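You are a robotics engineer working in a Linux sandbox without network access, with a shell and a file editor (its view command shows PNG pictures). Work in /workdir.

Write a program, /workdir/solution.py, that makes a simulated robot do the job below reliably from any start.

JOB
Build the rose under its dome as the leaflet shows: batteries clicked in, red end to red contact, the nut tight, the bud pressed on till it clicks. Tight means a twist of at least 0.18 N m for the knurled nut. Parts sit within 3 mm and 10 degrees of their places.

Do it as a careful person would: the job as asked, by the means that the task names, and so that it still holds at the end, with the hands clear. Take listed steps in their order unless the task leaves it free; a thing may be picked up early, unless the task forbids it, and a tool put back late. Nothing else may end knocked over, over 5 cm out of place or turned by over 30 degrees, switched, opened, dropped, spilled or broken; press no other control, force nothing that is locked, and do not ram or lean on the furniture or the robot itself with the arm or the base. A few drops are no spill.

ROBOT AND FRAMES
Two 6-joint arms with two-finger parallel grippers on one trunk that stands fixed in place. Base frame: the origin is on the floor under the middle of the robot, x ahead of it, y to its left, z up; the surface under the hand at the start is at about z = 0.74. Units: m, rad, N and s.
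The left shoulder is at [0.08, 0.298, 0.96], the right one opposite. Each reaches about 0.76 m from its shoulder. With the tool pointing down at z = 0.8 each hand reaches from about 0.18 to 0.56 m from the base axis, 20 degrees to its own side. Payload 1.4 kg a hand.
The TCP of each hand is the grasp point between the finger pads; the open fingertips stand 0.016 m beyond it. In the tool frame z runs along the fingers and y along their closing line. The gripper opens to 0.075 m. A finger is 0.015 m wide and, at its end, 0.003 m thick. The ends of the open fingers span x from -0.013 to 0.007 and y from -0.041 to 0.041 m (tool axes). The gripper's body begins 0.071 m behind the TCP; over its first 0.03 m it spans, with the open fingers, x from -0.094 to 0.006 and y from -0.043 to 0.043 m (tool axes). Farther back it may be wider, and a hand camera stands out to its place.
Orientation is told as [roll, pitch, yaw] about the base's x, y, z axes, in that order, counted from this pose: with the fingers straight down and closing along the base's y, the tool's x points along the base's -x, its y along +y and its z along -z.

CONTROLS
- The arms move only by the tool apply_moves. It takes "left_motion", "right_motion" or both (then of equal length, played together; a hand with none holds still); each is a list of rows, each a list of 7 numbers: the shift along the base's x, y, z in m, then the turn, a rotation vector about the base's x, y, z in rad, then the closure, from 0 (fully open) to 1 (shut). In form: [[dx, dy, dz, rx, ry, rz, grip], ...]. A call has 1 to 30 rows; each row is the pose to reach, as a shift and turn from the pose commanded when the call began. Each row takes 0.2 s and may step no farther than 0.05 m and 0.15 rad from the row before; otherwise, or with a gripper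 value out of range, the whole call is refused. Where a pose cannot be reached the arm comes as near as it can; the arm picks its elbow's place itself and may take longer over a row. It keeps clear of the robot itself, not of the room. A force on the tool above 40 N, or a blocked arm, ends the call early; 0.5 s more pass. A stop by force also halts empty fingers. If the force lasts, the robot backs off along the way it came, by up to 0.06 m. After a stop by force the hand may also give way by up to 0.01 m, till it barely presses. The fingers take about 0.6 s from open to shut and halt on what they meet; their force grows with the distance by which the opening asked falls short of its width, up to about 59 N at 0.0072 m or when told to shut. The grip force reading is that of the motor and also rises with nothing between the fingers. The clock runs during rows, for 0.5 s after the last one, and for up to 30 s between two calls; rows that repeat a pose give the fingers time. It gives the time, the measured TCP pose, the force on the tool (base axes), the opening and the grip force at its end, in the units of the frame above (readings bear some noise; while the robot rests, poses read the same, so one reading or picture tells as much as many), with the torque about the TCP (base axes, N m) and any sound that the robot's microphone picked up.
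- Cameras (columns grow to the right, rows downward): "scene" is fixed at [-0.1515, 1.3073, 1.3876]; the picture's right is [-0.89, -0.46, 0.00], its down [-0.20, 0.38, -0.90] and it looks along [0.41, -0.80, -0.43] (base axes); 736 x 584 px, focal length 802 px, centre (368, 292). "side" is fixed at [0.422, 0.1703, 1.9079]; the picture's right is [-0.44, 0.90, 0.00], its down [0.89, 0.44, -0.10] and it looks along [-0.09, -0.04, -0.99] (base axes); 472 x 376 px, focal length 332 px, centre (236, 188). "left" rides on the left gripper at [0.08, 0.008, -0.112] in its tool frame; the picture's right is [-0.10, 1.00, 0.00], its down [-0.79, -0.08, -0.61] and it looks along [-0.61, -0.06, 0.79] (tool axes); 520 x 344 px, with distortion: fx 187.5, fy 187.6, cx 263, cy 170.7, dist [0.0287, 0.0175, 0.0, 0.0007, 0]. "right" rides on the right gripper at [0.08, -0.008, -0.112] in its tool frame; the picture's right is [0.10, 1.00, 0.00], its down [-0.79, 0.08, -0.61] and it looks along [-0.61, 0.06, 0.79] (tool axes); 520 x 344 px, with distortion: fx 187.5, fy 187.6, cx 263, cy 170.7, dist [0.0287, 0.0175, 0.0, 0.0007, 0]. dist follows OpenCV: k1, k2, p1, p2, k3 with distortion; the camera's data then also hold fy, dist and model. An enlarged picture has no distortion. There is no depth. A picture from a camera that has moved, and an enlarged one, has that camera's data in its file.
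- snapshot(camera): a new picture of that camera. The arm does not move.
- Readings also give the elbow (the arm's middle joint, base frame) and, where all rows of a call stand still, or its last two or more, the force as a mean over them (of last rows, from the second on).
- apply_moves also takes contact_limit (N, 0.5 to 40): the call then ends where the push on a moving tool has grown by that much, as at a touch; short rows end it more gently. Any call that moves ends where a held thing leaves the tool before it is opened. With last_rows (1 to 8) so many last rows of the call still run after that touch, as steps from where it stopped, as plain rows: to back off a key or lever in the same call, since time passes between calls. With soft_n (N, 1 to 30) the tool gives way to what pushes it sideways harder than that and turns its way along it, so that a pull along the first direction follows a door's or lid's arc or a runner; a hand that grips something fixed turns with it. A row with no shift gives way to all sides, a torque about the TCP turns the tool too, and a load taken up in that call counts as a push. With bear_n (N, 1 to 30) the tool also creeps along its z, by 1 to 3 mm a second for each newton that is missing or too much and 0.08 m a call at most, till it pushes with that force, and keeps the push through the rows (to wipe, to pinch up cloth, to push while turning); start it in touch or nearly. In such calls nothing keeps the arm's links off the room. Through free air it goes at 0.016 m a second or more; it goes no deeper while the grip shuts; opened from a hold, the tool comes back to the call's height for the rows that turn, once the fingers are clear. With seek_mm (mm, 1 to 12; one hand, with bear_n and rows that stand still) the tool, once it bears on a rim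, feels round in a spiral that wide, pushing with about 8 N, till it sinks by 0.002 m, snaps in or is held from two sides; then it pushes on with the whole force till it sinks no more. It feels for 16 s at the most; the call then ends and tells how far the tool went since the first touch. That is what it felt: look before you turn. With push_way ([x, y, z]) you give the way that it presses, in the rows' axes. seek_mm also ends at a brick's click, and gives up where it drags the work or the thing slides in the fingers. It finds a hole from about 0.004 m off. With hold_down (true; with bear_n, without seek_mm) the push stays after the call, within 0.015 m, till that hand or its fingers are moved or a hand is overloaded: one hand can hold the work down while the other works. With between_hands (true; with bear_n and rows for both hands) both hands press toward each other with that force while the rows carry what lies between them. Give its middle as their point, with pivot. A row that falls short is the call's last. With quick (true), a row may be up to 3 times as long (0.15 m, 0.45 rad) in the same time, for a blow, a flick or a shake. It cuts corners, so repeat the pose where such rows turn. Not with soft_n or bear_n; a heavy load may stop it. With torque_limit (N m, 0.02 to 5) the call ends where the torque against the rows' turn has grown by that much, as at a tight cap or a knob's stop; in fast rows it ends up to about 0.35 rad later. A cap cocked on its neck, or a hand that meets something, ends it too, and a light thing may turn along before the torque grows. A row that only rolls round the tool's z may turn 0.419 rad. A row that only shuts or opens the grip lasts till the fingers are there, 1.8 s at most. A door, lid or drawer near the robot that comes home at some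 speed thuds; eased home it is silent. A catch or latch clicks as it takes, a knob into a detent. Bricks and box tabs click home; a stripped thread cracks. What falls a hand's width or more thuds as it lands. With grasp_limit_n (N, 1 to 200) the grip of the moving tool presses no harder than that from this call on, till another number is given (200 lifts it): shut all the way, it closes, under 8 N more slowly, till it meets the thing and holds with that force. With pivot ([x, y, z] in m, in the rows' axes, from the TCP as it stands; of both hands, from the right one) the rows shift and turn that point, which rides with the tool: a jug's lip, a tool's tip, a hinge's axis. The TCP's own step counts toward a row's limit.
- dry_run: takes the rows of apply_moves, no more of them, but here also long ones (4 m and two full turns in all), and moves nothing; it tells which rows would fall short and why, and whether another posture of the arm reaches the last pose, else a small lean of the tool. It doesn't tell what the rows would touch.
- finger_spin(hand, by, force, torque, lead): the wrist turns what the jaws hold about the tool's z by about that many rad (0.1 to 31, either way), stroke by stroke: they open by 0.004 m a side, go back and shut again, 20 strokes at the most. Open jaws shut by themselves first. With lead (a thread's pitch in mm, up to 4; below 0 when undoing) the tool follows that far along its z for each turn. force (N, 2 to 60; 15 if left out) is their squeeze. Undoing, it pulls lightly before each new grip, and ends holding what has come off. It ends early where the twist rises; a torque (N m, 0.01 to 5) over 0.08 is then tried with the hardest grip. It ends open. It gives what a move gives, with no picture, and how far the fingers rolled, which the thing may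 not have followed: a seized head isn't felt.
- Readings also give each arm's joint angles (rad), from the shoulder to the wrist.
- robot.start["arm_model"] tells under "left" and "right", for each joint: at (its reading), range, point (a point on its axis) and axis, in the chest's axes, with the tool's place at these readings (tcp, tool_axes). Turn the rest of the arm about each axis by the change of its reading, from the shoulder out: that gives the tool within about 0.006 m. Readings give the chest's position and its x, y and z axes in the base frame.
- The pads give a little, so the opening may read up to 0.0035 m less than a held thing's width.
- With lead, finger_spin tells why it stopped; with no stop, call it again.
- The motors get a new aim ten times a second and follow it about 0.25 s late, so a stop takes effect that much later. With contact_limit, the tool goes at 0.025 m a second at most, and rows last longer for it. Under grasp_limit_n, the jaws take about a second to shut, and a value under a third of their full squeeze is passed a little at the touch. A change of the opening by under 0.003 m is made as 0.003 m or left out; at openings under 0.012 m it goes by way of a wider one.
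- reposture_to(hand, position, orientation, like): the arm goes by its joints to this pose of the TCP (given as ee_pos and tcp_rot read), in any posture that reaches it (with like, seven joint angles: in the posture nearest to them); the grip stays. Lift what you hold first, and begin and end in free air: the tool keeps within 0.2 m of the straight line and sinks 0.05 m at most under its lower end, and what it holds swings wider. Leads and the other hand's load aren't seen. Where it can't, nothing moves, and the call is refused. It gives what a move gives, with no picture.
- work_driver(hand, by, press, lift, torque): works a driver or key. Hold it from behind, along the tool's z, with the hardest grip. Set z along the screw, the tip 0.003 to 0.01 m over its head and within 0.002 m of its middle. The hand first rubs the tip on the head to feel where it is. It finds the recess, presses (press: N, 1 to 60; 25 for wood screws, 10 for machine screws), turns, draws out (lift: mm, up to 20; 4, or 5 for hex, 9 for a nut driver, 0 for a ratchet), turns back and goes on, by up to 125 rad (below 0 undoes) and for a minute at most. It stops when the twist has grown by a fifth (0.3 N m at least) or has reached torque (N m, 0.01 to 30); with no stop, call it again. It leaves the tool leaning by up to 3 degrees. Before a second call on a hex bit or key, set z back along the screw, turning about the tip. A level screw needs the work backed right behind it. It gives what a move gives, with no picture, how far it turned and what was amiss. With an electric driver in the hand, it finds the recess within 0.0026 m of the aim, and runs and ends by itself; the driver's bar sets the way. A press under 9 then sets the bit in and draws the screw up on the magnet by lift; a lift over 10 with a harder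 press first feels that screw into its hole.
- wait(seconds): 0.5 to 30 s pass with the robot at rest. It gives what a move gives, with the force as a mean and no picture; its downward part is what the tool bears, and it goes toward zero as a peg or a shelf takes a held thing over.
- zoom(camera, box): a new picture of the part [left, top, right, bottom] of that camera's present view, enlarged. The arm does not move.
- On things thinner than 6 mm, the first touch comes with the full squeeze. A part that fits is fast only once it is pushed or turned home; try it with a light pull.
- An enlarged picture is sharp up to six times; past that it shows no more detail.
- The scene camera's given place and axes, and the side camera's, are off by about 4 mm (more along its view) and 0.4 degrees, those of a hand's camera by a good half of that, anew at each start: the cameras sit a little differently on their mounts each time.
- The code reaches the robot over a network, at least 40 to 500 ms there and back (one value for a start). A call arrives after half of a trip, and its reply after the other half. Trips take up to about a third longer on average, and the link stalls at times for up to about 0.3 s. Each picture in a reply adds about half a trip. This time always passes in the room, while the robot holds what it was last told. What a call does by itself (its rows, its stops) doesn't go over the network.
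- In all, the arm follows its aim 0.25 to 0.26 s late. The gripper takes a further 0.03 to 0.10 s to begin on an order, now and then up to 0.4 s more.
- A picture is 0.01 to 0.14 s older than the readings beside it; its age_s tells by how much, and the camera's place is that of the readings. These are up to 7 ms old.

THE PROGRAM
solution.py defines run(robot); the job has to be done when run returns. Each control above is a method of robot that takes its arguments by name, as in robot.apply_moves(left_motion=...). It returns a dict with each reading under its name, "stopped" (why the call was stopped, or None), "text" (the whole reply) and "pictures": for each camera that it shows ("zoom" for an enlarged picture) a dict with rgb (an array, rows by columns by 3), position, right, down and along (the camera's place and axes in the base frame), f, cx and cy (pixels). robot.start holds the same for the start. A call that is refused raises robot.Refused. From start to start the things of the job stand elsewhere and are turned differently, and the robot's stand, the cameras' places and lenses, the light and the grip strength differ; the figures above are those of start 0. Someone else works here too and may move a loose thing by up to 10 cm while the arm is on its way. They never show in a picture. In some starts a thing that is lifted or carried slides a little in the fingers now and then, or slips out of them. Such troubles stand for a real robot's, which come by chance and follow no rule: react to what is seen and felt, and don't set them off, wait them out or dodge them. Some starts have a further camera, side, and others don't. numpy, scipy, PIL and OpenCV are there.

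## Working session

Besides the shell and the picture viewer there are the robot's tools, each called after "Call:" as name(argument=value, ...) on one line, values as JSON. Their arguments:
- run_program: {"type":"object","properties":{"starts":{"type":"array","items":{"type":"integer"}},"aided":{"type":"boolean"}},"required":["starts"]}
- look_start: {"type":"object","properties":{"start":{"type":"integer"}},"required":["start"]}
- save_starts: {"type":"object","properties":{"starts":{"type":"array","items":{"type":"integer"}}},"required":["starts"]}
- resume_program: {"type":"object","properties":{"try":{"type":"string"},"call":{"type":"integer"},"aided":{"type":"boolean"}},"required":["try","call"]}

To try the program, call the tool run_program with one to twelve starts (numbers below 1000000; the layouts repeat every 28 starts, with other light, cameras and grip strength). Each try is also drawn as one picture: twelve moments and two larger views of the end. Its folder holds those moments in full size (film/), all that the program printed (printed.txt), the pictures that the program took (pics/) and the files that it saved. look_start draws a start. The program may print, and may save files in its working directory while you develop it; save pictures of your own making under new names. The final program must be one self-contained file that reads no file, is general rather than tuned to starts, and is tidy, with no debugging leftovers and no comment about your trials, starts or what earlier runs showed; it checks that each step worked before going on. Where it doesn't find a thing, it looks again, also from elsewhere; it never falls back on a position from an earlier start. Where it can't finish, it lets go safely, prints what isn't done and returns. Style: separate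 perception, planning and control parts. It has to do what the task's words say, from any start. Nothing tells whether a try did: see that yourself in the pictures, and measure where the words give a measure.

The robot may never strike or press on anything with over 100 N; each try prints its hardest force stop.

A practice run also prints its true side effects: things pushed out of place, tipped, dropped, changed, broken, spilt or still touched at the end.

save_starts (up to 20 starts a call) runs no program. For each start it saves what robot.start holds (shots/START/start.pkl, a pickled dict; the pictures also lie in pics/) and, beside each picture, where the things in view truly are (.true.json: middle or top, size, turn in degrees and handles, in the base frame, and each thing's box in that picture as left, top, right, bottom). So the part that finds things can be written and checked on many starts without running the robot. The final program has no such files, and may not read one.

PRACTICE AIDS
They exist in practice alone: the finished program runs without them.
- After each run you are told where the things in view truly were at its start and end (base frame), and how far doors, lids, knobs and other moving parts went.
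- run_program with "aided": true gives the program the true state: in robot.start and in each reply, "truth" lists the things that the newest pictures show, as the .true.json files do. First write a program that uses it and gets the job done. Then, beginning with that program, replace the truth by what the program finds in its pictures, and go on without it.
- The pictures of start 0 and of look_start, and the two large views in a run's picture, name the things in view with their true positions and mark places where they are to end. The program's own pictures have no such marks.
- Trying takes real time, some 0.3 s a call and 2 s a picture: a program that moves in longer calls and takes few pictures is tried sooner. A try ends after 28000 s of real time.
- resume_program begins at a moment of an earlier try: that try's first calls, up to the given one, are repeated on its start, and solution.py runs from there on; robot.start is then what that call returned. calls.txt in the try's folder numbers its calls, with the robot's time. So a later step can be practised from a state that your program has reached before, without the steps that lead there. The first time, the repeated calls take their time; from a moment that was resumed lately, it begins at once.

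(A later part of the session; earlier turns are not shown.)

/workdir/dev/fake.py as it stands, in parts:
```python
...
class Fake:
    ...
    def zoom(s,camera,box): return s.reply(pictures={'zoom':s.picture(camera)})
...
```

Call:
run_program(starts=[587,568,577,603,599])

```text
start 587: the program ran to its end; ended at 1210 s after 768 calls; force stops 0; side effects: none; picture: runs/063_start587/film.png
truly, at the start (base frame, m): dome base middle [0.472, -0.209, 0.767], turned 164.0 degrees; battery cover middle [0.373, -0.514, 0.747], turned -125.0 degrees; rose stem middle [0.498, -0.047, 0.799], turned -97.0 degrees; rose leaf middle [0.272, 0.189, 0.745], turned 120.0 degrees; rose leaf middle [0.288, -0.148, 0.745], turned 105.0 degrees; rose leaf middle [0.413, -0.048, 0.752], turned 5.0 degrees; rose calyx middle [0.311, 0.022, 0.761], turned 172.0 degrees; outer petal middle [0.752, 0.124, 0.744], turned 155.0 degrees; outer petal middle [0.434, 0.278, 0.744], turned -34.0 degrees; outer petal middle [0.293, 0.258, 0.744], turned 0.0 degrees; outer petal middle [0.557, -0.331, 0.744], turned -44.0 degrees; large petal ring middle [0.603, 0.241, 0.76], turned 179.0 degrees; small petal ring middle [0.329, -0.235, 0.757], turned -62.0 degrees; clear dome middle [0.574, -0.525, 0.831], turned 115.0 degrees; battery middle [0.462, -0.375, 0.747], turned -152.0 degrees; battery middle [0.274, -0.303, 0.747], turned -99.0 degrees
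truly, at the end (base frame, m): dome base middle [0.471, -0.209, 0.767], turned 164.0 degrees; battery cover middle [0.472, -0.209, 0.777], turned -21.0 degrees; rose stem middle [0.471, -0.209, 0.826], turned -106.0 degrees; rose leaf middle [0.45, -0.203, 0.833], turned 164.0 degrees; rose leaf middle [0.478, -0.188, 0.805], turned 73.0 degrees; rose leaf middle [0.492, -0.215, 0.819], turned -16.0 degrees; rose calyx middle [0.471, -0.21, 0.845], turned 165.0 degrees; outer petal middle [0.444, -0.201, 0.869], turned 165.0 degrees; outer petal middle [0.498, -0.217, 0.869], turned -15.0 degrees; outer petal middle [0.463, -0.237, 0.869], turned -105.0 degrees; outer petal middle [0.478, -0.182, 0.869], turned 75.0 degrees; large petal ring middle [0.471, -0.21, 0.875], turned 142.0 degrees; small petal ring middle [0.47, -0.209, 0.882], turned 2.0 degrees; clear dome middle [0.47, -0.209, 0.861], turned 144.0 degrees; battery middle [0.479, -0.181, 0.761], turned 164.0 degrees; battery middle [0.463, -0.237, 0.761], turned 164.0 degrees
front petal: the fingers missed the petal
front petal: the fingers missed the petal
The rose stands under its dome.

start 568: the program ran to its end; ended at 1388 s after 800 calls; force stops 0; side effects: none; picture: runs/063_start568/film.png
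truly, at the start (base frame, m): dome base middle [0.475, -0.146, 0.767], turned -87.0 degrees; battery cover middle [0.392, -0.504, 0.747], turned -97.0 degrees; rose stem middle [0.488, -0.017, 0.799], turned -93.0 degrees; rose leaf middle [0.543, 0.296, 0.745], turned 110.0 degrees; rose leaf middle [0.263, 0.037, 0.749], turned -139.0 degrees; rose leaf middle [0.303, -0.143, 0.745], turned 171.0 degrees; rose calyx middle [0.409, 0.051, 0.761], turned -95.0 degrees; outer petal middle [0.446, 0.158, 0.744], turned -93.0 degrees; outer petal middle [0.373, 0.274, 0.744], turned 100.0 degrees; outer petal middle [0.579, -0.229, 0.744], turned 66.0 degrees; outer petal middle [0.603, 0.015, 0.744], turned -87.0 degrees; large petal ring middle [0.668, 0.203, 0.76], turned 8.0 degrees; small petal ring middle [0.661, 0.112, 0.757], turned -118.0 degrees; clear dome middle [0.587, -0.418, 0.831], turned 178.0 degrees; battery middle [0.548, -0.29, 0.747], turned -65.0 degrees; battery middle [0.312, -0.217, 0.747], turned 44.0 degrees
truly, at the end (base frame, m): dome base middle [0.474, -0.147, 0.767], turned -88.0 degrees; battery cover middle [0.474, -0.147, 0.777], turned -170.0 degrees; rose stem middle [0.475, -0.147, 0.826], turned -88.0 degrees; rose leaf middle [0.474, -0.126, 0.819], turned 93.0 degrees; rose leaf middle [0.476, -0.169, 0.833], turned -87.0 degrees; rose leaf middle [0.453, -0.148, 0.805], turned -178.0 degrees; rose calyx middle [0.475, -0.147, 0.845], turned 2.0 degrees; outer petal middle [0.447, -0.148, 0.869], turned -178.0 degrees; outer petal middle [0.503, -0.145, 0.869], turned 2.0 degrees; outer petal middle [0.474, -0.119, 0.869], turned 92.0 degrees; outer petal middle [0.477, -0.175, 0.869], turned -88.0 degrees; large petal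 ring middle [0.475, -0.147, 0.875], turned -23.0 degrees; small petal ring middle [0.475, -0.147, 0.882], turned -156.0 degrees; clear dome middle [0.476, -0.147, 0.861], turned 177.0 degrees; battery middle [0.445, -0.148, 0.761], turned -88.0 degrees; battery middle [0.503, -0.146, 0.761], turned -88.0 degrees
back petal: the fingers missed the petal
left petal: the fingers missed the petal
front petal: the fingers missed the petal
The rose stands under its dome.

start 577: the program ran to its end; ended at 1595 s after 864 calls; force stops 0; side effects: none; picture: runs/063_start577/film.png
truly, at the start (base frame, m): dome base middle [0.456, -0.109, 0.767], turned -88.0 degrees; battery cover middle [0.377, -0.409, 0.747], turned -96.0 degrees; rose stem middle [0.475, 0.033, 0.799], turned -91.0 degrees; rose leaf middle [0.416, 0.209, 0.75], turned -131.0 degrees; rose leaf middle [0.288, 0.152, 0.75], turned 13.0 degrees; rose leaf middle [0.315, -0.105, 0.751], turned 155.0 degrees; rose calyx middle [0.271, 0.032, 0.75], turned -128.0 degrees; outer petal middle [0.605, 0.277, 0.744], turned -83.0 degrees; outer petal middle [0.544, 0.307, 0.744], turned 109.0 degrees; outer petal middle [0.366, 0.342, 0.744], turned -22.0 degrees; outer petal middle [0.551, -0.242, 0.744], turned 52.0 degrees; large petal ring middle [0.596, 0.025, 0.76], turned 29.0 degrees; small petal ring middle [0.59, 0.3, 0.757], turned 105.0 degrees; clear dome middle [0.54, -0.445, 0.831], turned 65.0 degrees; battery middle [0.502, -0.233, 0.747], turned -173.0 degrees; battery middle [0.301, -0.035, 0.747], turned -8.0 degrees
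truly, at the end (base frame, m): dome base middle [0.456, -0.11, 0.767], turned -88.0 degrees; battery cover middle [0.456, -0.111, 0.777], turned 116.0 degrees; rose stem middle [0.456, -0.11, 0.826], turned 2.0 degrees; rose leaf middle [0.455, -0.088, 0.819], turned 92.0 degrees; rose leaf middle [0.434, -0.11, 0.805], turned -179.0 degrees; rose leaf middle [0.457, -0.131, 0.833], turned -88.0 degrees; rose calyx middle [0.456, -0.109, 0.845], turned -176.0 degrees; outer petal middle [0.456, -0.137, 0.869], turned -86.0 degrees; outer petal middle [0.428, -0.111, 0.869], turned -176.0 degrees; outer petal middle [0.483, -0.106, 0.87], turned 4.0 degrees; outer petal middle [0.454, -0.081, 0.869], turned 94.0 degrees; large petal ring middle [0.456, -0.109, 0.875], turned 10.0 degrees; small petal ring middle [0.456, -0.109, 0.882], turned -168.0 degrees; clear dome middle [0.455, -0.111, 0.861], turned 42.0 degrees; battery middle [0.485, -0.109, 0.761], turned -88.0 degrees; battery middle [0.427, -0.111, 0.761], turned -89.0 degrees
front battery: left hand out of reach, approached as far as the arm can: row 5 (row 5: the arm would meet the robot's body; short by 0.003 m and 0.0 rad)
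The rose stands under its dome.

start 603: the program ran to its end; ended at 1168 s after 842 calls; force stops 0; side effects: none; picture: runs/063_start603/film.png
truly, at the start (base frame, m): dome base middle [0.463, -0.162, 0.767], turned -91.0 degrees; battery cover middle [0.321, -0.466, 0.747], turned 54.0 degrees; rose stem middle [0.48, -0.022, 0.799], turned -104.0 degrees; rose leaf middle [0.403, 0.127, 0.757], turned -109.0 degrees; rose leaf middle [0.273, -0.015, 0.745], turned 101.0 degrees; rose leaf middle [0.405, 0.049, 0.757], turned 98.0 degrees; rose calyx middle [0.281, 0.059, 0.75], turned 3.0 degrees; outer petal middle [0.643, 0.194, 0.744], turned -47.0 degrees; outer petal middle [0.438, 0.298, 0.744], turned 157.0 degrees; outer petal middle [0.379, -0.221, 0.744], turned 161.0 degrees; outer petal middle [0.575, -0.136, 0.744], turned -7.0 degrees; large petal ring middle [0.525, 0.276, 0.76], turned 135.0 degrees; small petal ring middle [0.614, -0.214, 0.757], turned 34.0 degrees; clear dome middle [0.504, -0.423, 0.831], turned 93.0 degrees; battery middle [0.292, -0.134, 0.747], turned 112.0 degrees; battery middle [0.395, -0.27, 0.755], turned 163.0 degrees
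truly, at the end (base frame, m): dome base middle [0.465, -0.162, 0.767], turned -92.0 degrees; battery cover middle [0.465, -0.162, 0.777], turned 132.0 degrees; rose stem middle [0.466, -0.162, 0.826], turned -92.0 degrees; rose leaf middle [0.444, -0.161, 0.805], turned 178.0 degrees; rose leaf middle [0.465, -0.184, 0.833], turned -92.0 degrees; rose leaf middle [0.466, -0.141, 0.819], turned 88.0 degrees; rose calyx middle [0.466, -0.162, 0.845], turned -91.0 degrees; outer petal middle [0.466, -0.19, 0.869], turned -91.0 degrees; outer petal middle [0.494, -0.164, 0.869], turned -1.0 degrees; outer petal middle [0.466, -0.134, 0.869], turned 89.0 degrees; outer petal middle [0.438, -0.161, 0.869], turned 179.0 degrees; large petal ring middle [0.467, -0.162, 0.875], turned 92.0 degrees; small petal ring middle [0.466, -0.163, 0.882], turned 30.0 degrees; clear dome middle [0.465, -0.162, 0.861], turned 100.0 degrees; battery middle [0.494, -0.163, 0.761], turned -92.0 degrees; battery middle [0.436, -0.161, 0.761], turned -92.0 degrees
back petal: the fingers missed the petal
The rose stands under its dome.

start 599: the program ran to its end; ended at 1570 s after 939 calls; force stops 0; side effects: none; picture: runs/063_start599/film.png
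truly, at the start (base frame, m): dome base middle [0.465, -0.126, 0.767], turned 4.0 degrees; battery cover middle [0.342, -0.435, 0.747], turned 102.0 degrees; rose stem middle [0.488, 0.035, 0.799], turned -90.0 degrees; rose leaf middle [0.322, 0.075, 0.757], turned -97.0 degrees; rose leaf middle [0.268, 0.176, 0.75], turned -9.0 degrees; rose leaf middle [0.325, -0.048, 0.745], turned -9.0 degrees; rose calyx middle [0.412, 0.075, 0.752], turned -130.0 degrees; outer petal middle [0.593, 0.388, 0.744], turned -43.0 degrees; outer petal middle [0.785, 0.286, 0.744], turned -130.0 degrees; outer petal middle [0.603, 0.022, 0.744], turned -43.0 degrees; outer petal middle [0.625, -0.298, 0.744], turned 105.0 degrees; large petal ring middle [0.423, 0.338, 0.76], turned 112.0 degrees; small petal ring middle [0.624, 0.173, 0.757], turned 85.0 degrees; clear dome middle [0.499, -0.383, 0.831], turned 6.0 degrees; battery middle [0.44, 0.005, 0.747], turned 94.0 degrees; battery middle [0.629, -0.158, 0.747], turned -157.0 degrees
truly, at the end (base frame, m): dome base middle [0.464, -0.126, 0.767], turned 4.0 degrees; battery cover middle [0.464, -0.126, 0.777], turned 163.0 degrees; rose stem middle [0.465, -0.126, 0.826], turned -87.0 degrees; rose leaf middle [0.486, -0.124, 0.833], turned 3.0 degrees; rose leaf middle [0.443, -0.127, 0.819], turned -177.0 degrees; rose leaf middle [0.465, -0.148, 0.805], turned -87.0 degrees; rose calyx middle [0.465, -0.126, 0.845], turned -176.0 degrees; outer petal middle [0.493, -0.123, 0.869], turned 4.0 degrees; outer petal middle [0.437, -0.128, 0.869], turned -176.0 degrees; outer petal middle [0.466, -0.153, 0.869], turned -86.0 degrees; outer petal middle [0.463, -0.098, 0.869], turned 94.0 degrees; large petal ring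 middle [0.465, -0.125, 0.875], turned 77.0 degrees; small petal ring middle [0.464, -0.126, 0.882], turned 37.0 degrees; clear dome middle [0.463, -0.127, 0.861], turned -27.0 degrees; battery middle [0.463, -0.097, 0.761], turned 3.0 degrees; battery middle [0.466, -0.155, 0.761], turned 4.0 degrees
bud: the bud does not go in
The rose stands under its dome.
```

Call:
run_program(starts=[607,561,583,572,586])

```text
start 607: the program ran to its end; ended at 1127 s after 817 calls; force stops 0; side effects: none; picture: runs/064_start607/film.png
truly, at the start (base frame, m): dome base middle [0.461, -0.204, 0.767], turned -93.0 degrees; battery cover middle [0.374, -0.516, 0.747], turned 12.0 degrees; rose stem middle [0.485, -0.081, 0.799], turned -85.0 degrees; rose leaf middle [0.285, -0.147, 0.745], turned -168.0 degrees; rose leaf middle [0.433, 0.073, 0.749], turned 93.0 degrees; rose leaf middle [0.621, -0.053, 0.745], turned -95.0 degrees; rose calyx middle [0.644, 0.198, 0.75], turned -21.0 degrees; outer petal middle [0.71, 0.027, 0.744], turned 172.0 degrees; outer petal middle [0.704, 0.144, 0.744], turned -98.0 degrees; outer petal middle [0.567, 0.186, 0.744], turned 120.0 degrees; outer petal middle [0.516, -0.28, 0.744], turned -100.0 degrees; large petal ring middle [0.49, 0.112, 0.776], turned 101.0 degrees; small petal ring middle [0.509, 0.222, 0.757], turned 167.0 degrees; clear dome middle [0.571, -0.512, 0.831], turned 16.0 degrees; battery middle [0.617, -0.192, 0.747], turned 55.0 degrees; battery middle [0.458, -0.394, 0.747], turned -35.0 degrees
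truly, at the end (base frame, m): dome base middle [0.461, -0.204, 0.767], turned -93.0 degrees; battery cover middle [0.461, -0.205, 0.777], turned 119.0 degrees; rose stem middle [0.461, -0.205, 0.826], turned -3.0 degrees; rose leaf middle [0.44, -0.203, 0.805], turned 177.0 degrees; rose leaf middle [0.463, -0.183, 0.819], turned 86.0 degrees; rose leaf middle [0.46, -0.226, 0.833], turned -94.0 degrees; rose calyx middle [0.461, -0.205, 0.845], turned -3.0 degrees; outer petal middle [0.461, -0.177, 0.869], turned 87.0 degrees; outer petal middle [0.433, -0.203, 0.869], turned 177.0 degrees; outer petal middle [0.489, -0.207, 0.869], turned -3.0 degrees; outer petal middle [0.46, -0.233, 0.869], turned -93.0 degrees; large petal ring middle [0.461, -0.205, 0.875], turned 124.0 degrees; small petal ring middle [0.461, -0.205, 0.882], turned 121.0 degrees; clear dome middle [0.459, -0.205, 0.861], turned 33.0 degrees; battery middle [0.432, -0.203, 0.761], turned -93.0 degrees; battery middle [0.49, -0.205, 0.761], turned -93.0 degrees
The rose stands under its dome.

start 561: the program ran to its end; ended at 1440 s after 783 calls; force stops 0; side effects: none; picture: runs/064_start561/film.png
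truly, at the start (base frame, m): dome base middle [0.536, -0.24, 0.767], turned 99.0 degrees; battery cover middle [0.339, -0.417, 0.747], turned 130.0 degrees; rose stem middle [0.505, 0.059, 0.799], turned -91.0 degrees; rose leaf middle [0.559, 0.35, 0.745], turned 17.0 degrees; rose leaf middle [0.507, -0.107, 0.745], turned -84.0 degrees; rose leaf middle [0.334, 0.078, 0.757], turned -168.0 degrees; rose calyx middle [0.3, -0.045, 0.75], turned -114.0 degrees; outer petal middle [0.59, 0.303, 0.76], turned -81.0 degrees; outer petal middle [0.678, 0.138, 0.744], turned 167.0 degrees; outer petal middle [0.453, 0.265, 0.744], turned 11.0 degrees; outer petal middle [0.628, -0.08, 0.744], turned 121.0 degrees; large petal ring middle [0.595, 0.223, 0.776], turned 100.0 degrees; small petal ring middle [0.574, 0.147, 0.773], turned 111.0 degrees; clear dome middle [0.501, -0.412, 0.831], turned 179.0 degrees; battery middle [0.323, -0.185, 0.747], turned -93.0 degrees; battery middle [0.422, -0.277, 0.747], turned -79.0 degrees
truly, at the end (base frame, m): dome base middle [0.536, -0.241, 0.767], turned 99.0 degrees; battery cover middle [0.535, -0.24, 0.777], turned 151.0 degrees; rose stem middle [0.535, -0.24, 0.826], turned -80.0 degrees; rose leaf middle [0.532, -0.219, 0.833], turned 100.0 degrees; rose leaf middle [0.557, -0.236, 0.805], turned 11.0 degrees; rose leaf middle [0.539, -0.261, 0.819], turned -79.0 degrees; rose calyx middle [0.535, -0.24, 0.845], turned 11.0 degrees; outer petal middle [0.563, -0.236, 0.869], turned 11.0 degrees; outer petal middle [0.507, -0.245, 0.869], turned -169.0 degrees; outer petal middle [0.541, -0.267, 0.869], turned -79.0 degrees; outer petal middle [0.528, -0.213, 0.869], turned 101.0 degrees; large petal ring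 middle [0.535, -0.24, 0.875], turned -106.0 degrees; small petal ring middle [0.534, -0.239, 0.882], turned 8.0 degrees; clear dome middle [0.534, -0.241, 0.861], turned 159.0 degrees; battery middle [0.564, -0.236, 0.762], turned 100.0 degrees; battery middle [0.507, -0.245, 0.761], turned 99.0 degrees
The rose stands under its dome.

start 583: the program ran to its end; ended at 1140 s after 886 calls; force stops 0; side effects: none; picture: runs/064_start583/film.png
truly, at the start (base frame, m): dome base middle [0.467, 0.007, 0.767], turned -89.0 degrees; battery cover middle [0.304, -0.036, 0.747], turned -103.0 degrees; rose stem middle [0.504, 0.132, 0.799], turned -90.0 degrees; rose leaf middle [0.551, 0.422, 0.745], turned -78.0 degrees; rose leaf middle [0.426, 0.331, 0.75], turned -178.0 degrees; rose leaf middle [0.349, -0.101, 0.745], turned 75.0 degrees; rose calyx middle [0.399, 0.426, 0.75], turned -62.0 degrees; outer petal middle [0.459, 0.189, 0.744], turned 75.0 degrees; outer petal middle [0.705, 0.325, 0.744], turned -69.0 degrees; outer petal middle [0.626, 0.22, 0.744], turned 171.0 degrees; outer petal middle [0.589, 0.081, 0.744], turned -55.0 degrees; large petal ring middle [0.31, 0.436, 0.76], turned -59.0 degrees; small petal ring middle [0.273, 0.317, 0.757], turned -176.0 degrees; clear dome middle [0.462, -0.351, 0.831], turned -8.0 degrees; battery middle [0.562, -0.203, 0.747], turned 49.0 degrees; battery middle [0.269, 0.077, 0.747], turned 68.0 degrees
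truly, at the end (base frame, m): dome base middle [0.468, 0.009, 0.767], turned -92.0 degrees; battery cover middle [0.467, 0.009, 0.777], turned 69.0 degrees; rose stem middle [0.468, 0.009, 0.826], turned -2.0 degrees; rose leaf middle [0.468, -0.012, 0.833], turned -92.0 degrees; rose leaf middle [0.446, 0.01, 0.805], turned 178.0 degrees; rose leaf middle [0.469, 0.031, 0.819], turned 88.0 degrees; rose calyx middle [0.468, 0.01, 0.845], turned -92.0 degrees; outer petal middle [0.496, 0.009, 0.869], turned -2.0 degrees; outer petal middle [0.467, -0.018, 0.869], turned -92.0 degrees; outer petal middle [0.47, 0.038, 0.869], turned 88.0 degrees; outer petal middle [0.44, 0.01, 0.869], turned 178.0 degrees; large petal ring middle [0.469, 0.01, 0.875], turned -86.0 degrees; small petal ring middle [0.468, 0.01, 0.882], turned -151.0 degrees; clear dome middle [0.469, 0.009, 0.861], turned -1.0 degrees; battery middle [0.439, 0.01, 0.761], turned -92.0 degrees; battery middle [0.497, 0.008, 0.761], turned -91.0 degrees
back petal: the fingers missed the petal
bud: it does not click
The rose stands under its dome.

start 572: the program ran to its end; ended at 1183 s after 834 calls; force stops 0; side effects: none; picture: runs/064_start572/film.png
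truly, at the start (base frame, m): dome base middle [0.518, -0.293, 0.767], turned 9.0 degrees; battery cover middle [0.389, -0.632, 0.747], turned 109.0 degrees; rose stem middle [0.488, -0.165, 0.799], turned -90.0 degrees; rose leaf middle [0.351, 0.061, 0.762], turned 155.0 degrees; rose leaf middle [0.35, -0.032, 0.757], turned -137.0 degrees; rose leaf middle [0.307, -0.117, 0.75], turned -5.0 degrees; rose calyx middle [0.36, -0.21, 0.75], turned -149.0 degrees; outer petal middle [0.444, 0.011, 0.751], turned 12.0 degrees; outer petal middle [0.606, 0.042, 0.744], turned 28.0 degrees; outer petal middle [0.635, 0.141, 0.744], turned 149.0 degrees; outer petal middle [0.67, 0.01, 0.744], turned -114.0 degrees; large petal ring middle [0.342, 0.128, 0.76], turned 178.0 degrees; small petal ring middle [0.301, -0.264, 0.757], turned -123.0 degrees; clear dome middle [0.494, -0.469, 0.831], turned 9.0 degrees; battery middle [0.367, -0.329, 0.747], turned -70.0 degrees; battery middle [0.345, -0.409, 0.747], turned 10.0 degrees
truly, at the end (base frame, m): dome base middle [0.518, -0.293, 0.767], turned 9.0 degrees; battery cover middle [0.517, -0.293, 0.777], turned 5.0 degrees; rose stem middle [0.518, -0.293, 0.826], turned -81.0 degrees; rose leaf middle [0.497, -0.297, 0.819], turned -171.0 degrees; rose leaf middle [0.521, -0.315, 0.805], turned -81.0 degrees; rose leaf middle [0.539, -0.29, 0.833], turned 9.0 degrees; rose calyx middle [0.519, -0.294, 0.845], turned 99.0 degrees; outer petal middle [0.523, -0.321, 0.869], turned -81.0 degrees; outer petal middle [0.513, -0.266, 0.869], turned 99.0 degrees; outer petal middle [0.546, -0.29, 0.869], turned 9.0 degrees; outer petal middle [0.491, -0.299, 0.869], turned -171.0 degrees; large petal ring middle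 [0.519, -0.294, 0.875], turned 166.0 degrees; small petal ring middle [0.519, -0.294, 0.882], turned 176.0 degrees; clear dome middle [0.518, -0.294, 0.861], turned 29.0 degrees; battery middle [0.522, -0.322, 0.761], turned 9.0 degrees; battery middle [0.514, -0.265, 0.761], turned 9.0 degrees
The rose stands under its dome.

start 586: the program ran to its end; ended at 1153 s after 803 calls; force stops 0; side effects: none; picture: runs/064_start586/film.png
truly, at the start (base frame, m): dome base middle [0.512, -0.344, 0.767], turned 178.0 degrees; battery cover middle [0.354, -0.653, 0.747], turned 91.0 degrees; rose stem middle [0.492, -0.184, 0.799], turned -89.0 degrees; rose leaf middle [0.393, -0.02, 0.752], turned 10.0 degrees; rose leaf middle [0.264, 0.032, 0.75], turned 45.0 degrees; rose leaf middle [0.286, -0.172, 0.752], turned -156.0 degrees; rose calyx middle [0.37, 0.042, 0.761], turned -114.0 degrees; outer petal middle [0.545, 0.055, 0.76], turned -156.0 degrees; outer petal middle [0.646, 0.117, 0.744], turned 158.0 degrees; outer petal middle [0.573, 0.183, 0.744], turned -141.0 degrees; outer petal middle [0.368, -0.229, 0.744], turned -127.0 degrees; large petal ring middle [0.64, -0.026, 0.76], turned -120.0 degrees; small petal ring middle [0.629, -0.186, 0.757], turned 70.0 degrees; clear dome middle [0.564, -0.626, 0.831], turned 167.0 degrees; battery middle [0.455, -0.538, 0.747], turned -101.0 degrees; battery middle [0.381, -0.354, 0.747], turned 45.0 degrees
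truly, at the end (base frame, m): dome base middle [0.512, -0.344, 0.767], turned 178.0 degrees; battery cover middle [0.512, -0.344, 0.777], turned 171.0 degrees; rose stem middle [0.512, -0.344, 0.826], turned -93.0 degrees; rose leaf middle [0.533, -0.344, 0.819], turned -2.0 degrees; rose leaf middle [0.49, -0.343, 0.833], turned 178.0 degrees; rose leaf middle [0.513, -0.322, 0.805], turned 88.0 degrees; rose calyx middle [0.512, -0.344, 0.845], turned -93.0 degrees; outer petal middle [0.511, -0.372, 0.869], turned -93.0 degrees; outer petal middle [0.513, -0.316, 0.869], turned 87.0 degrees; outer petal middle [0.54, -0.345, 0.869], turned -3.0 degrees; outer petal middle [0.484, -0.343, 0.869], turned 177.0 degrees; large petal ring middle [0.512, -0.344, 0.875], turned -68.0 degrees; small petal ring middle [0.512, -0.344, 0.882], turned 71.0 degrees; clear dome middle [0.511, -0.345, 0.861], turned -148.0 degrees; battery middle [0.513, -0.315, 0.761], turned 178.0 degrees; battery middle [0.51, -0.373, 0.761], turned 178.0 degrees
right petal: stopped in row 3 (right hand): the held thing left the tool; the commanded pose is now the measured one
right petal: the petal is not where it was
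The rose stands under its dome.
```

```bash
cd /workdir; cmp solution.py tmp/solution_063.py && echo same; ls runs/064_start583/film | tail -5; python3 - <<'E'
import cv2,glob,numpy as np
ims=[]
for r in sorted(glob.glob('runs/06[34]_*')):
    f=sorted(glob.glob(r+'/pics/*zoom.png'),key=lambda f:int(f.split('/')[-1].split('_')[0]))[-1]
    im=cv2.resize(cv2.imread(f),(440,340)); cv2.putText(im,r[-3:],(5,22),0,.8,(0,0,0),2); ims.append(im)
cv2.imwrite('tmp/a.jpg',np.vstack([np.hstack(ims[:5]),np.hstack(ims[5:])]))
E
grep -nE "open\(|imwrite|pickle|truth|# dev|note\(|TODO|start [0-9]|trial" solution.py | head; grep -n "print(" solution.py; grep -n "^import\|^from" solution.py; sed -n 1,22p solution.py; grep -n "^# [A-Z]" solution.py | cut -c1-140
```

```text
same
07_626s.png
08_723s.png
09_836s.png
10_956s.png
11_1140s.png
2011:        def trials():
2021:        for guess in trials() if merit < CERTAIN + 0.04 else ():
2861:        trial = bench.without(*bench.loose(step.kind))
2862:        trial.things += [Thing(other.kind, base.pose @ other.seat) for other in before if other is not step]
2863:        places = Planner(models, trial, Thing(step.kind, np.eye(4)), step).places.values()
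1304:    def footprint(self, kind, shares, yaws):
1322:        transform, score = self.footprint(kind, shares, np.arange(0, 180, 5 if kind is STEM else 180) * DEG)
1653:                transform, score = chart.footprint(kind, shares, yaws)
4197:                print(trouble)
4210:                print(f"{step.name}: {trouble}")
4216:        print("Not done: " + ", ".join(left) if left else "The rose stands under its dome.")
4223:        print(f"Nothing is done, as the bench could not be surveyed: {trouble}")
6:import collections
7:import copy
8:import itertools
9:import re
10:from contextlib import suppress
11:from functools import cached_property, lru_cache
13:import cv2
14:import numpy as np
15:from scipy.linalg import block_diag
16:from scipy.spatial import cKDTree
17:from scipy.spatial.distance import cdist
18:from scipy.spatial.transform import Rotation
19:from scipy.special import expit
"""Builds the rose under its dome as the leaflet shows.

The hand cameras first survey the bench, which calibrates the arms and finds every part. Each part is then picked up,
looked at in the fingers and over its seat, put in, and checked in new pictures; a step that fails is tried again.
"""
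import collections
import copy
import itertools
import re
from contextlib import suppress
from functools import cached_property, lru_cache

import cv2
import numpy as np
from scipy.linalg import block_diag
from scipy.spatial import cKDTree
from scipy.spatial.distance import cdist
from scipy.spatial.transform import Rotation
from scipy.special import expit


# ============================================================================
23:# MODELS: geometry, the robot, the kit and the leaflet
27:# Geometry: poses are 4x4 matrices, lengths are metres, angles radians.
132:# Kinematics of the two arms.
236:# Where an arm truly is, given what its motors read.
325:# Triangle meshes. The builders take millimetres.
427:# The shapes of the kit's parts and of the things on the bench, in millimetres.
428:# Each stands on z = 0 with its axis along z, as it does in the finished rose.
590:# The robot's own shape.
636:# The steps of the leaflet.
690:# PERCEPTION
694:# Colours, told by log(R/G) and log(B/G) against the table's, and by brightness.
747:# Pictures, and the uncertain poses that their cameras hang on.
867:# Fitting the poses of meshes to the edges in pictures.
869:# A silhouette may show about this much wider or narrower all round than the mesh is.
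1043:# Calibration: the arms' errors and the fixed cameras' places, from pictures of the bench.
1257:# Finding a part without knowing its pose: colour votes, then silhouettes, then edges.
1517:# What lies where on the bench.
1779:# Taking pictures.
1849:# Close looks: parts, what they go into and the hands, all fitted to the same pictures.
2031:# PLANNING
2035:# Clearances and paths. Moving bodies are points with a pad round each.
2181:# Ways to hold each kind of part.
2326:# Makeshift holds on a part that lies badly, for the attitudes that the arm can take there.
2386:# Choosing hands and grasps: straight to the seat, by way of the other hand, or by way of the table.
2873:# CONTROL
2877:# Rows for the arms, with their errors and their friction made up for.
3115:# The first round of pictures, from high above the bench.
3179:# Picking up, handing over and setting down.
3417:# Putting a held part in its seat.
3655:# Turning the nut down its post.
3786:# Noticing that things have moved, and finding them again.
3919:# THE JOB
3923:# The leaflet's steps in turn, each checked and tried again if need be.
```

View /workdir/tmp/a.jpg

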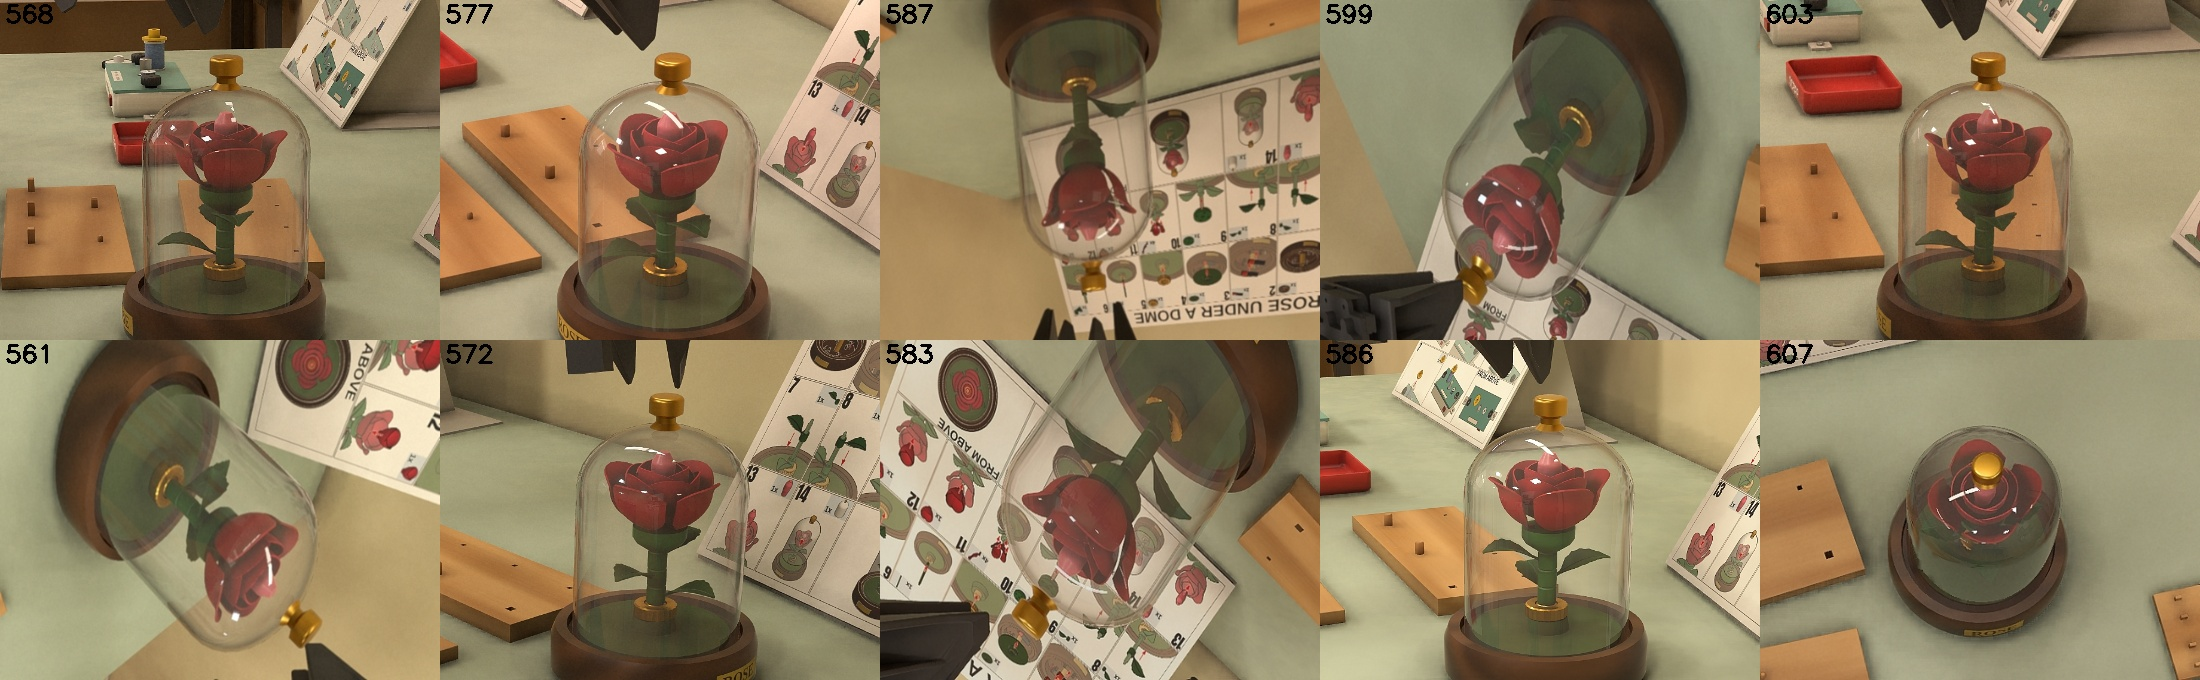

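View /workdir/runs/064_start583/film.png

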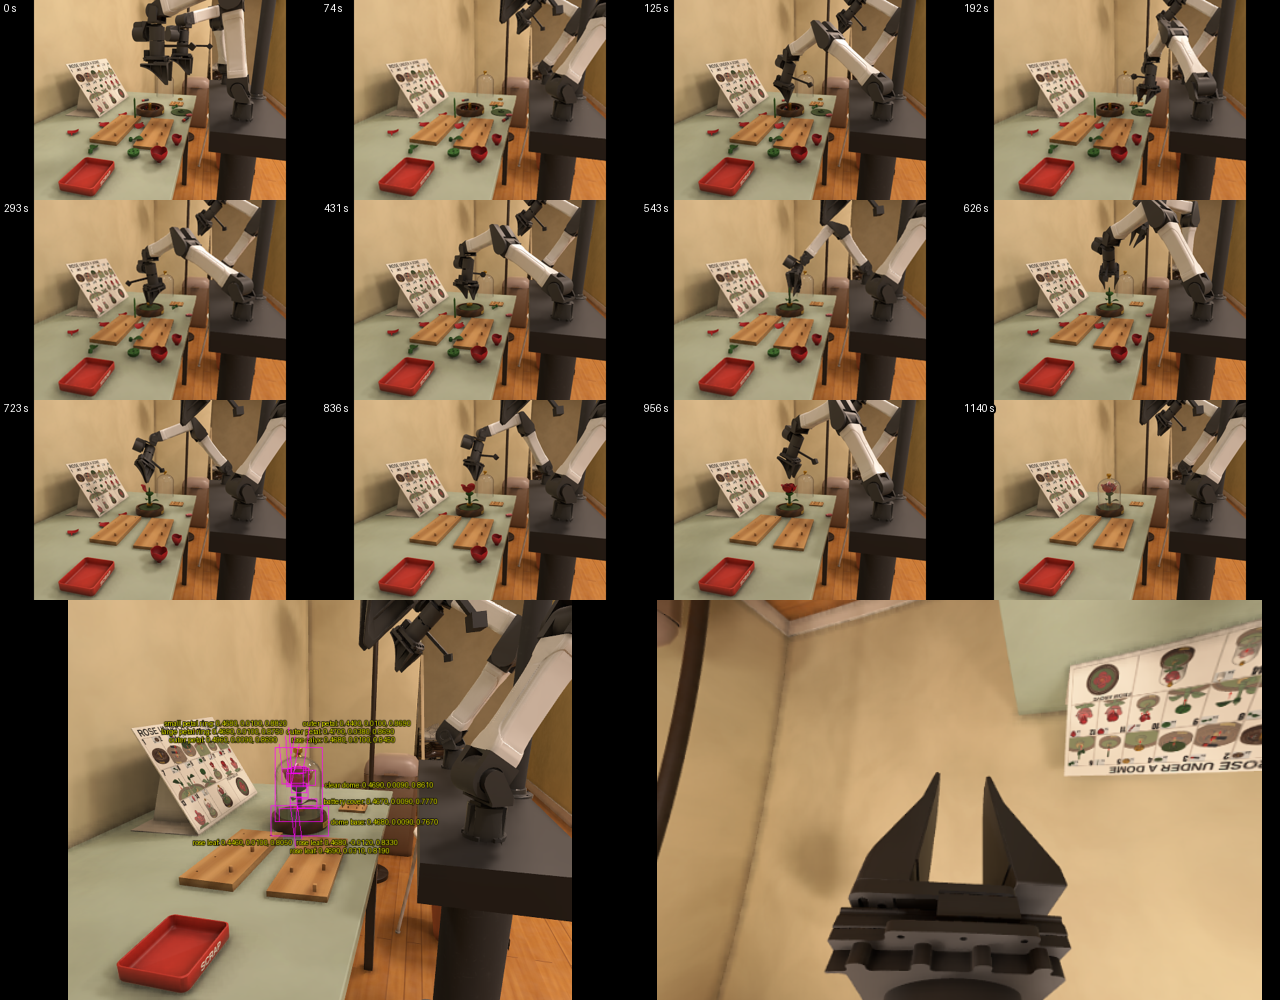

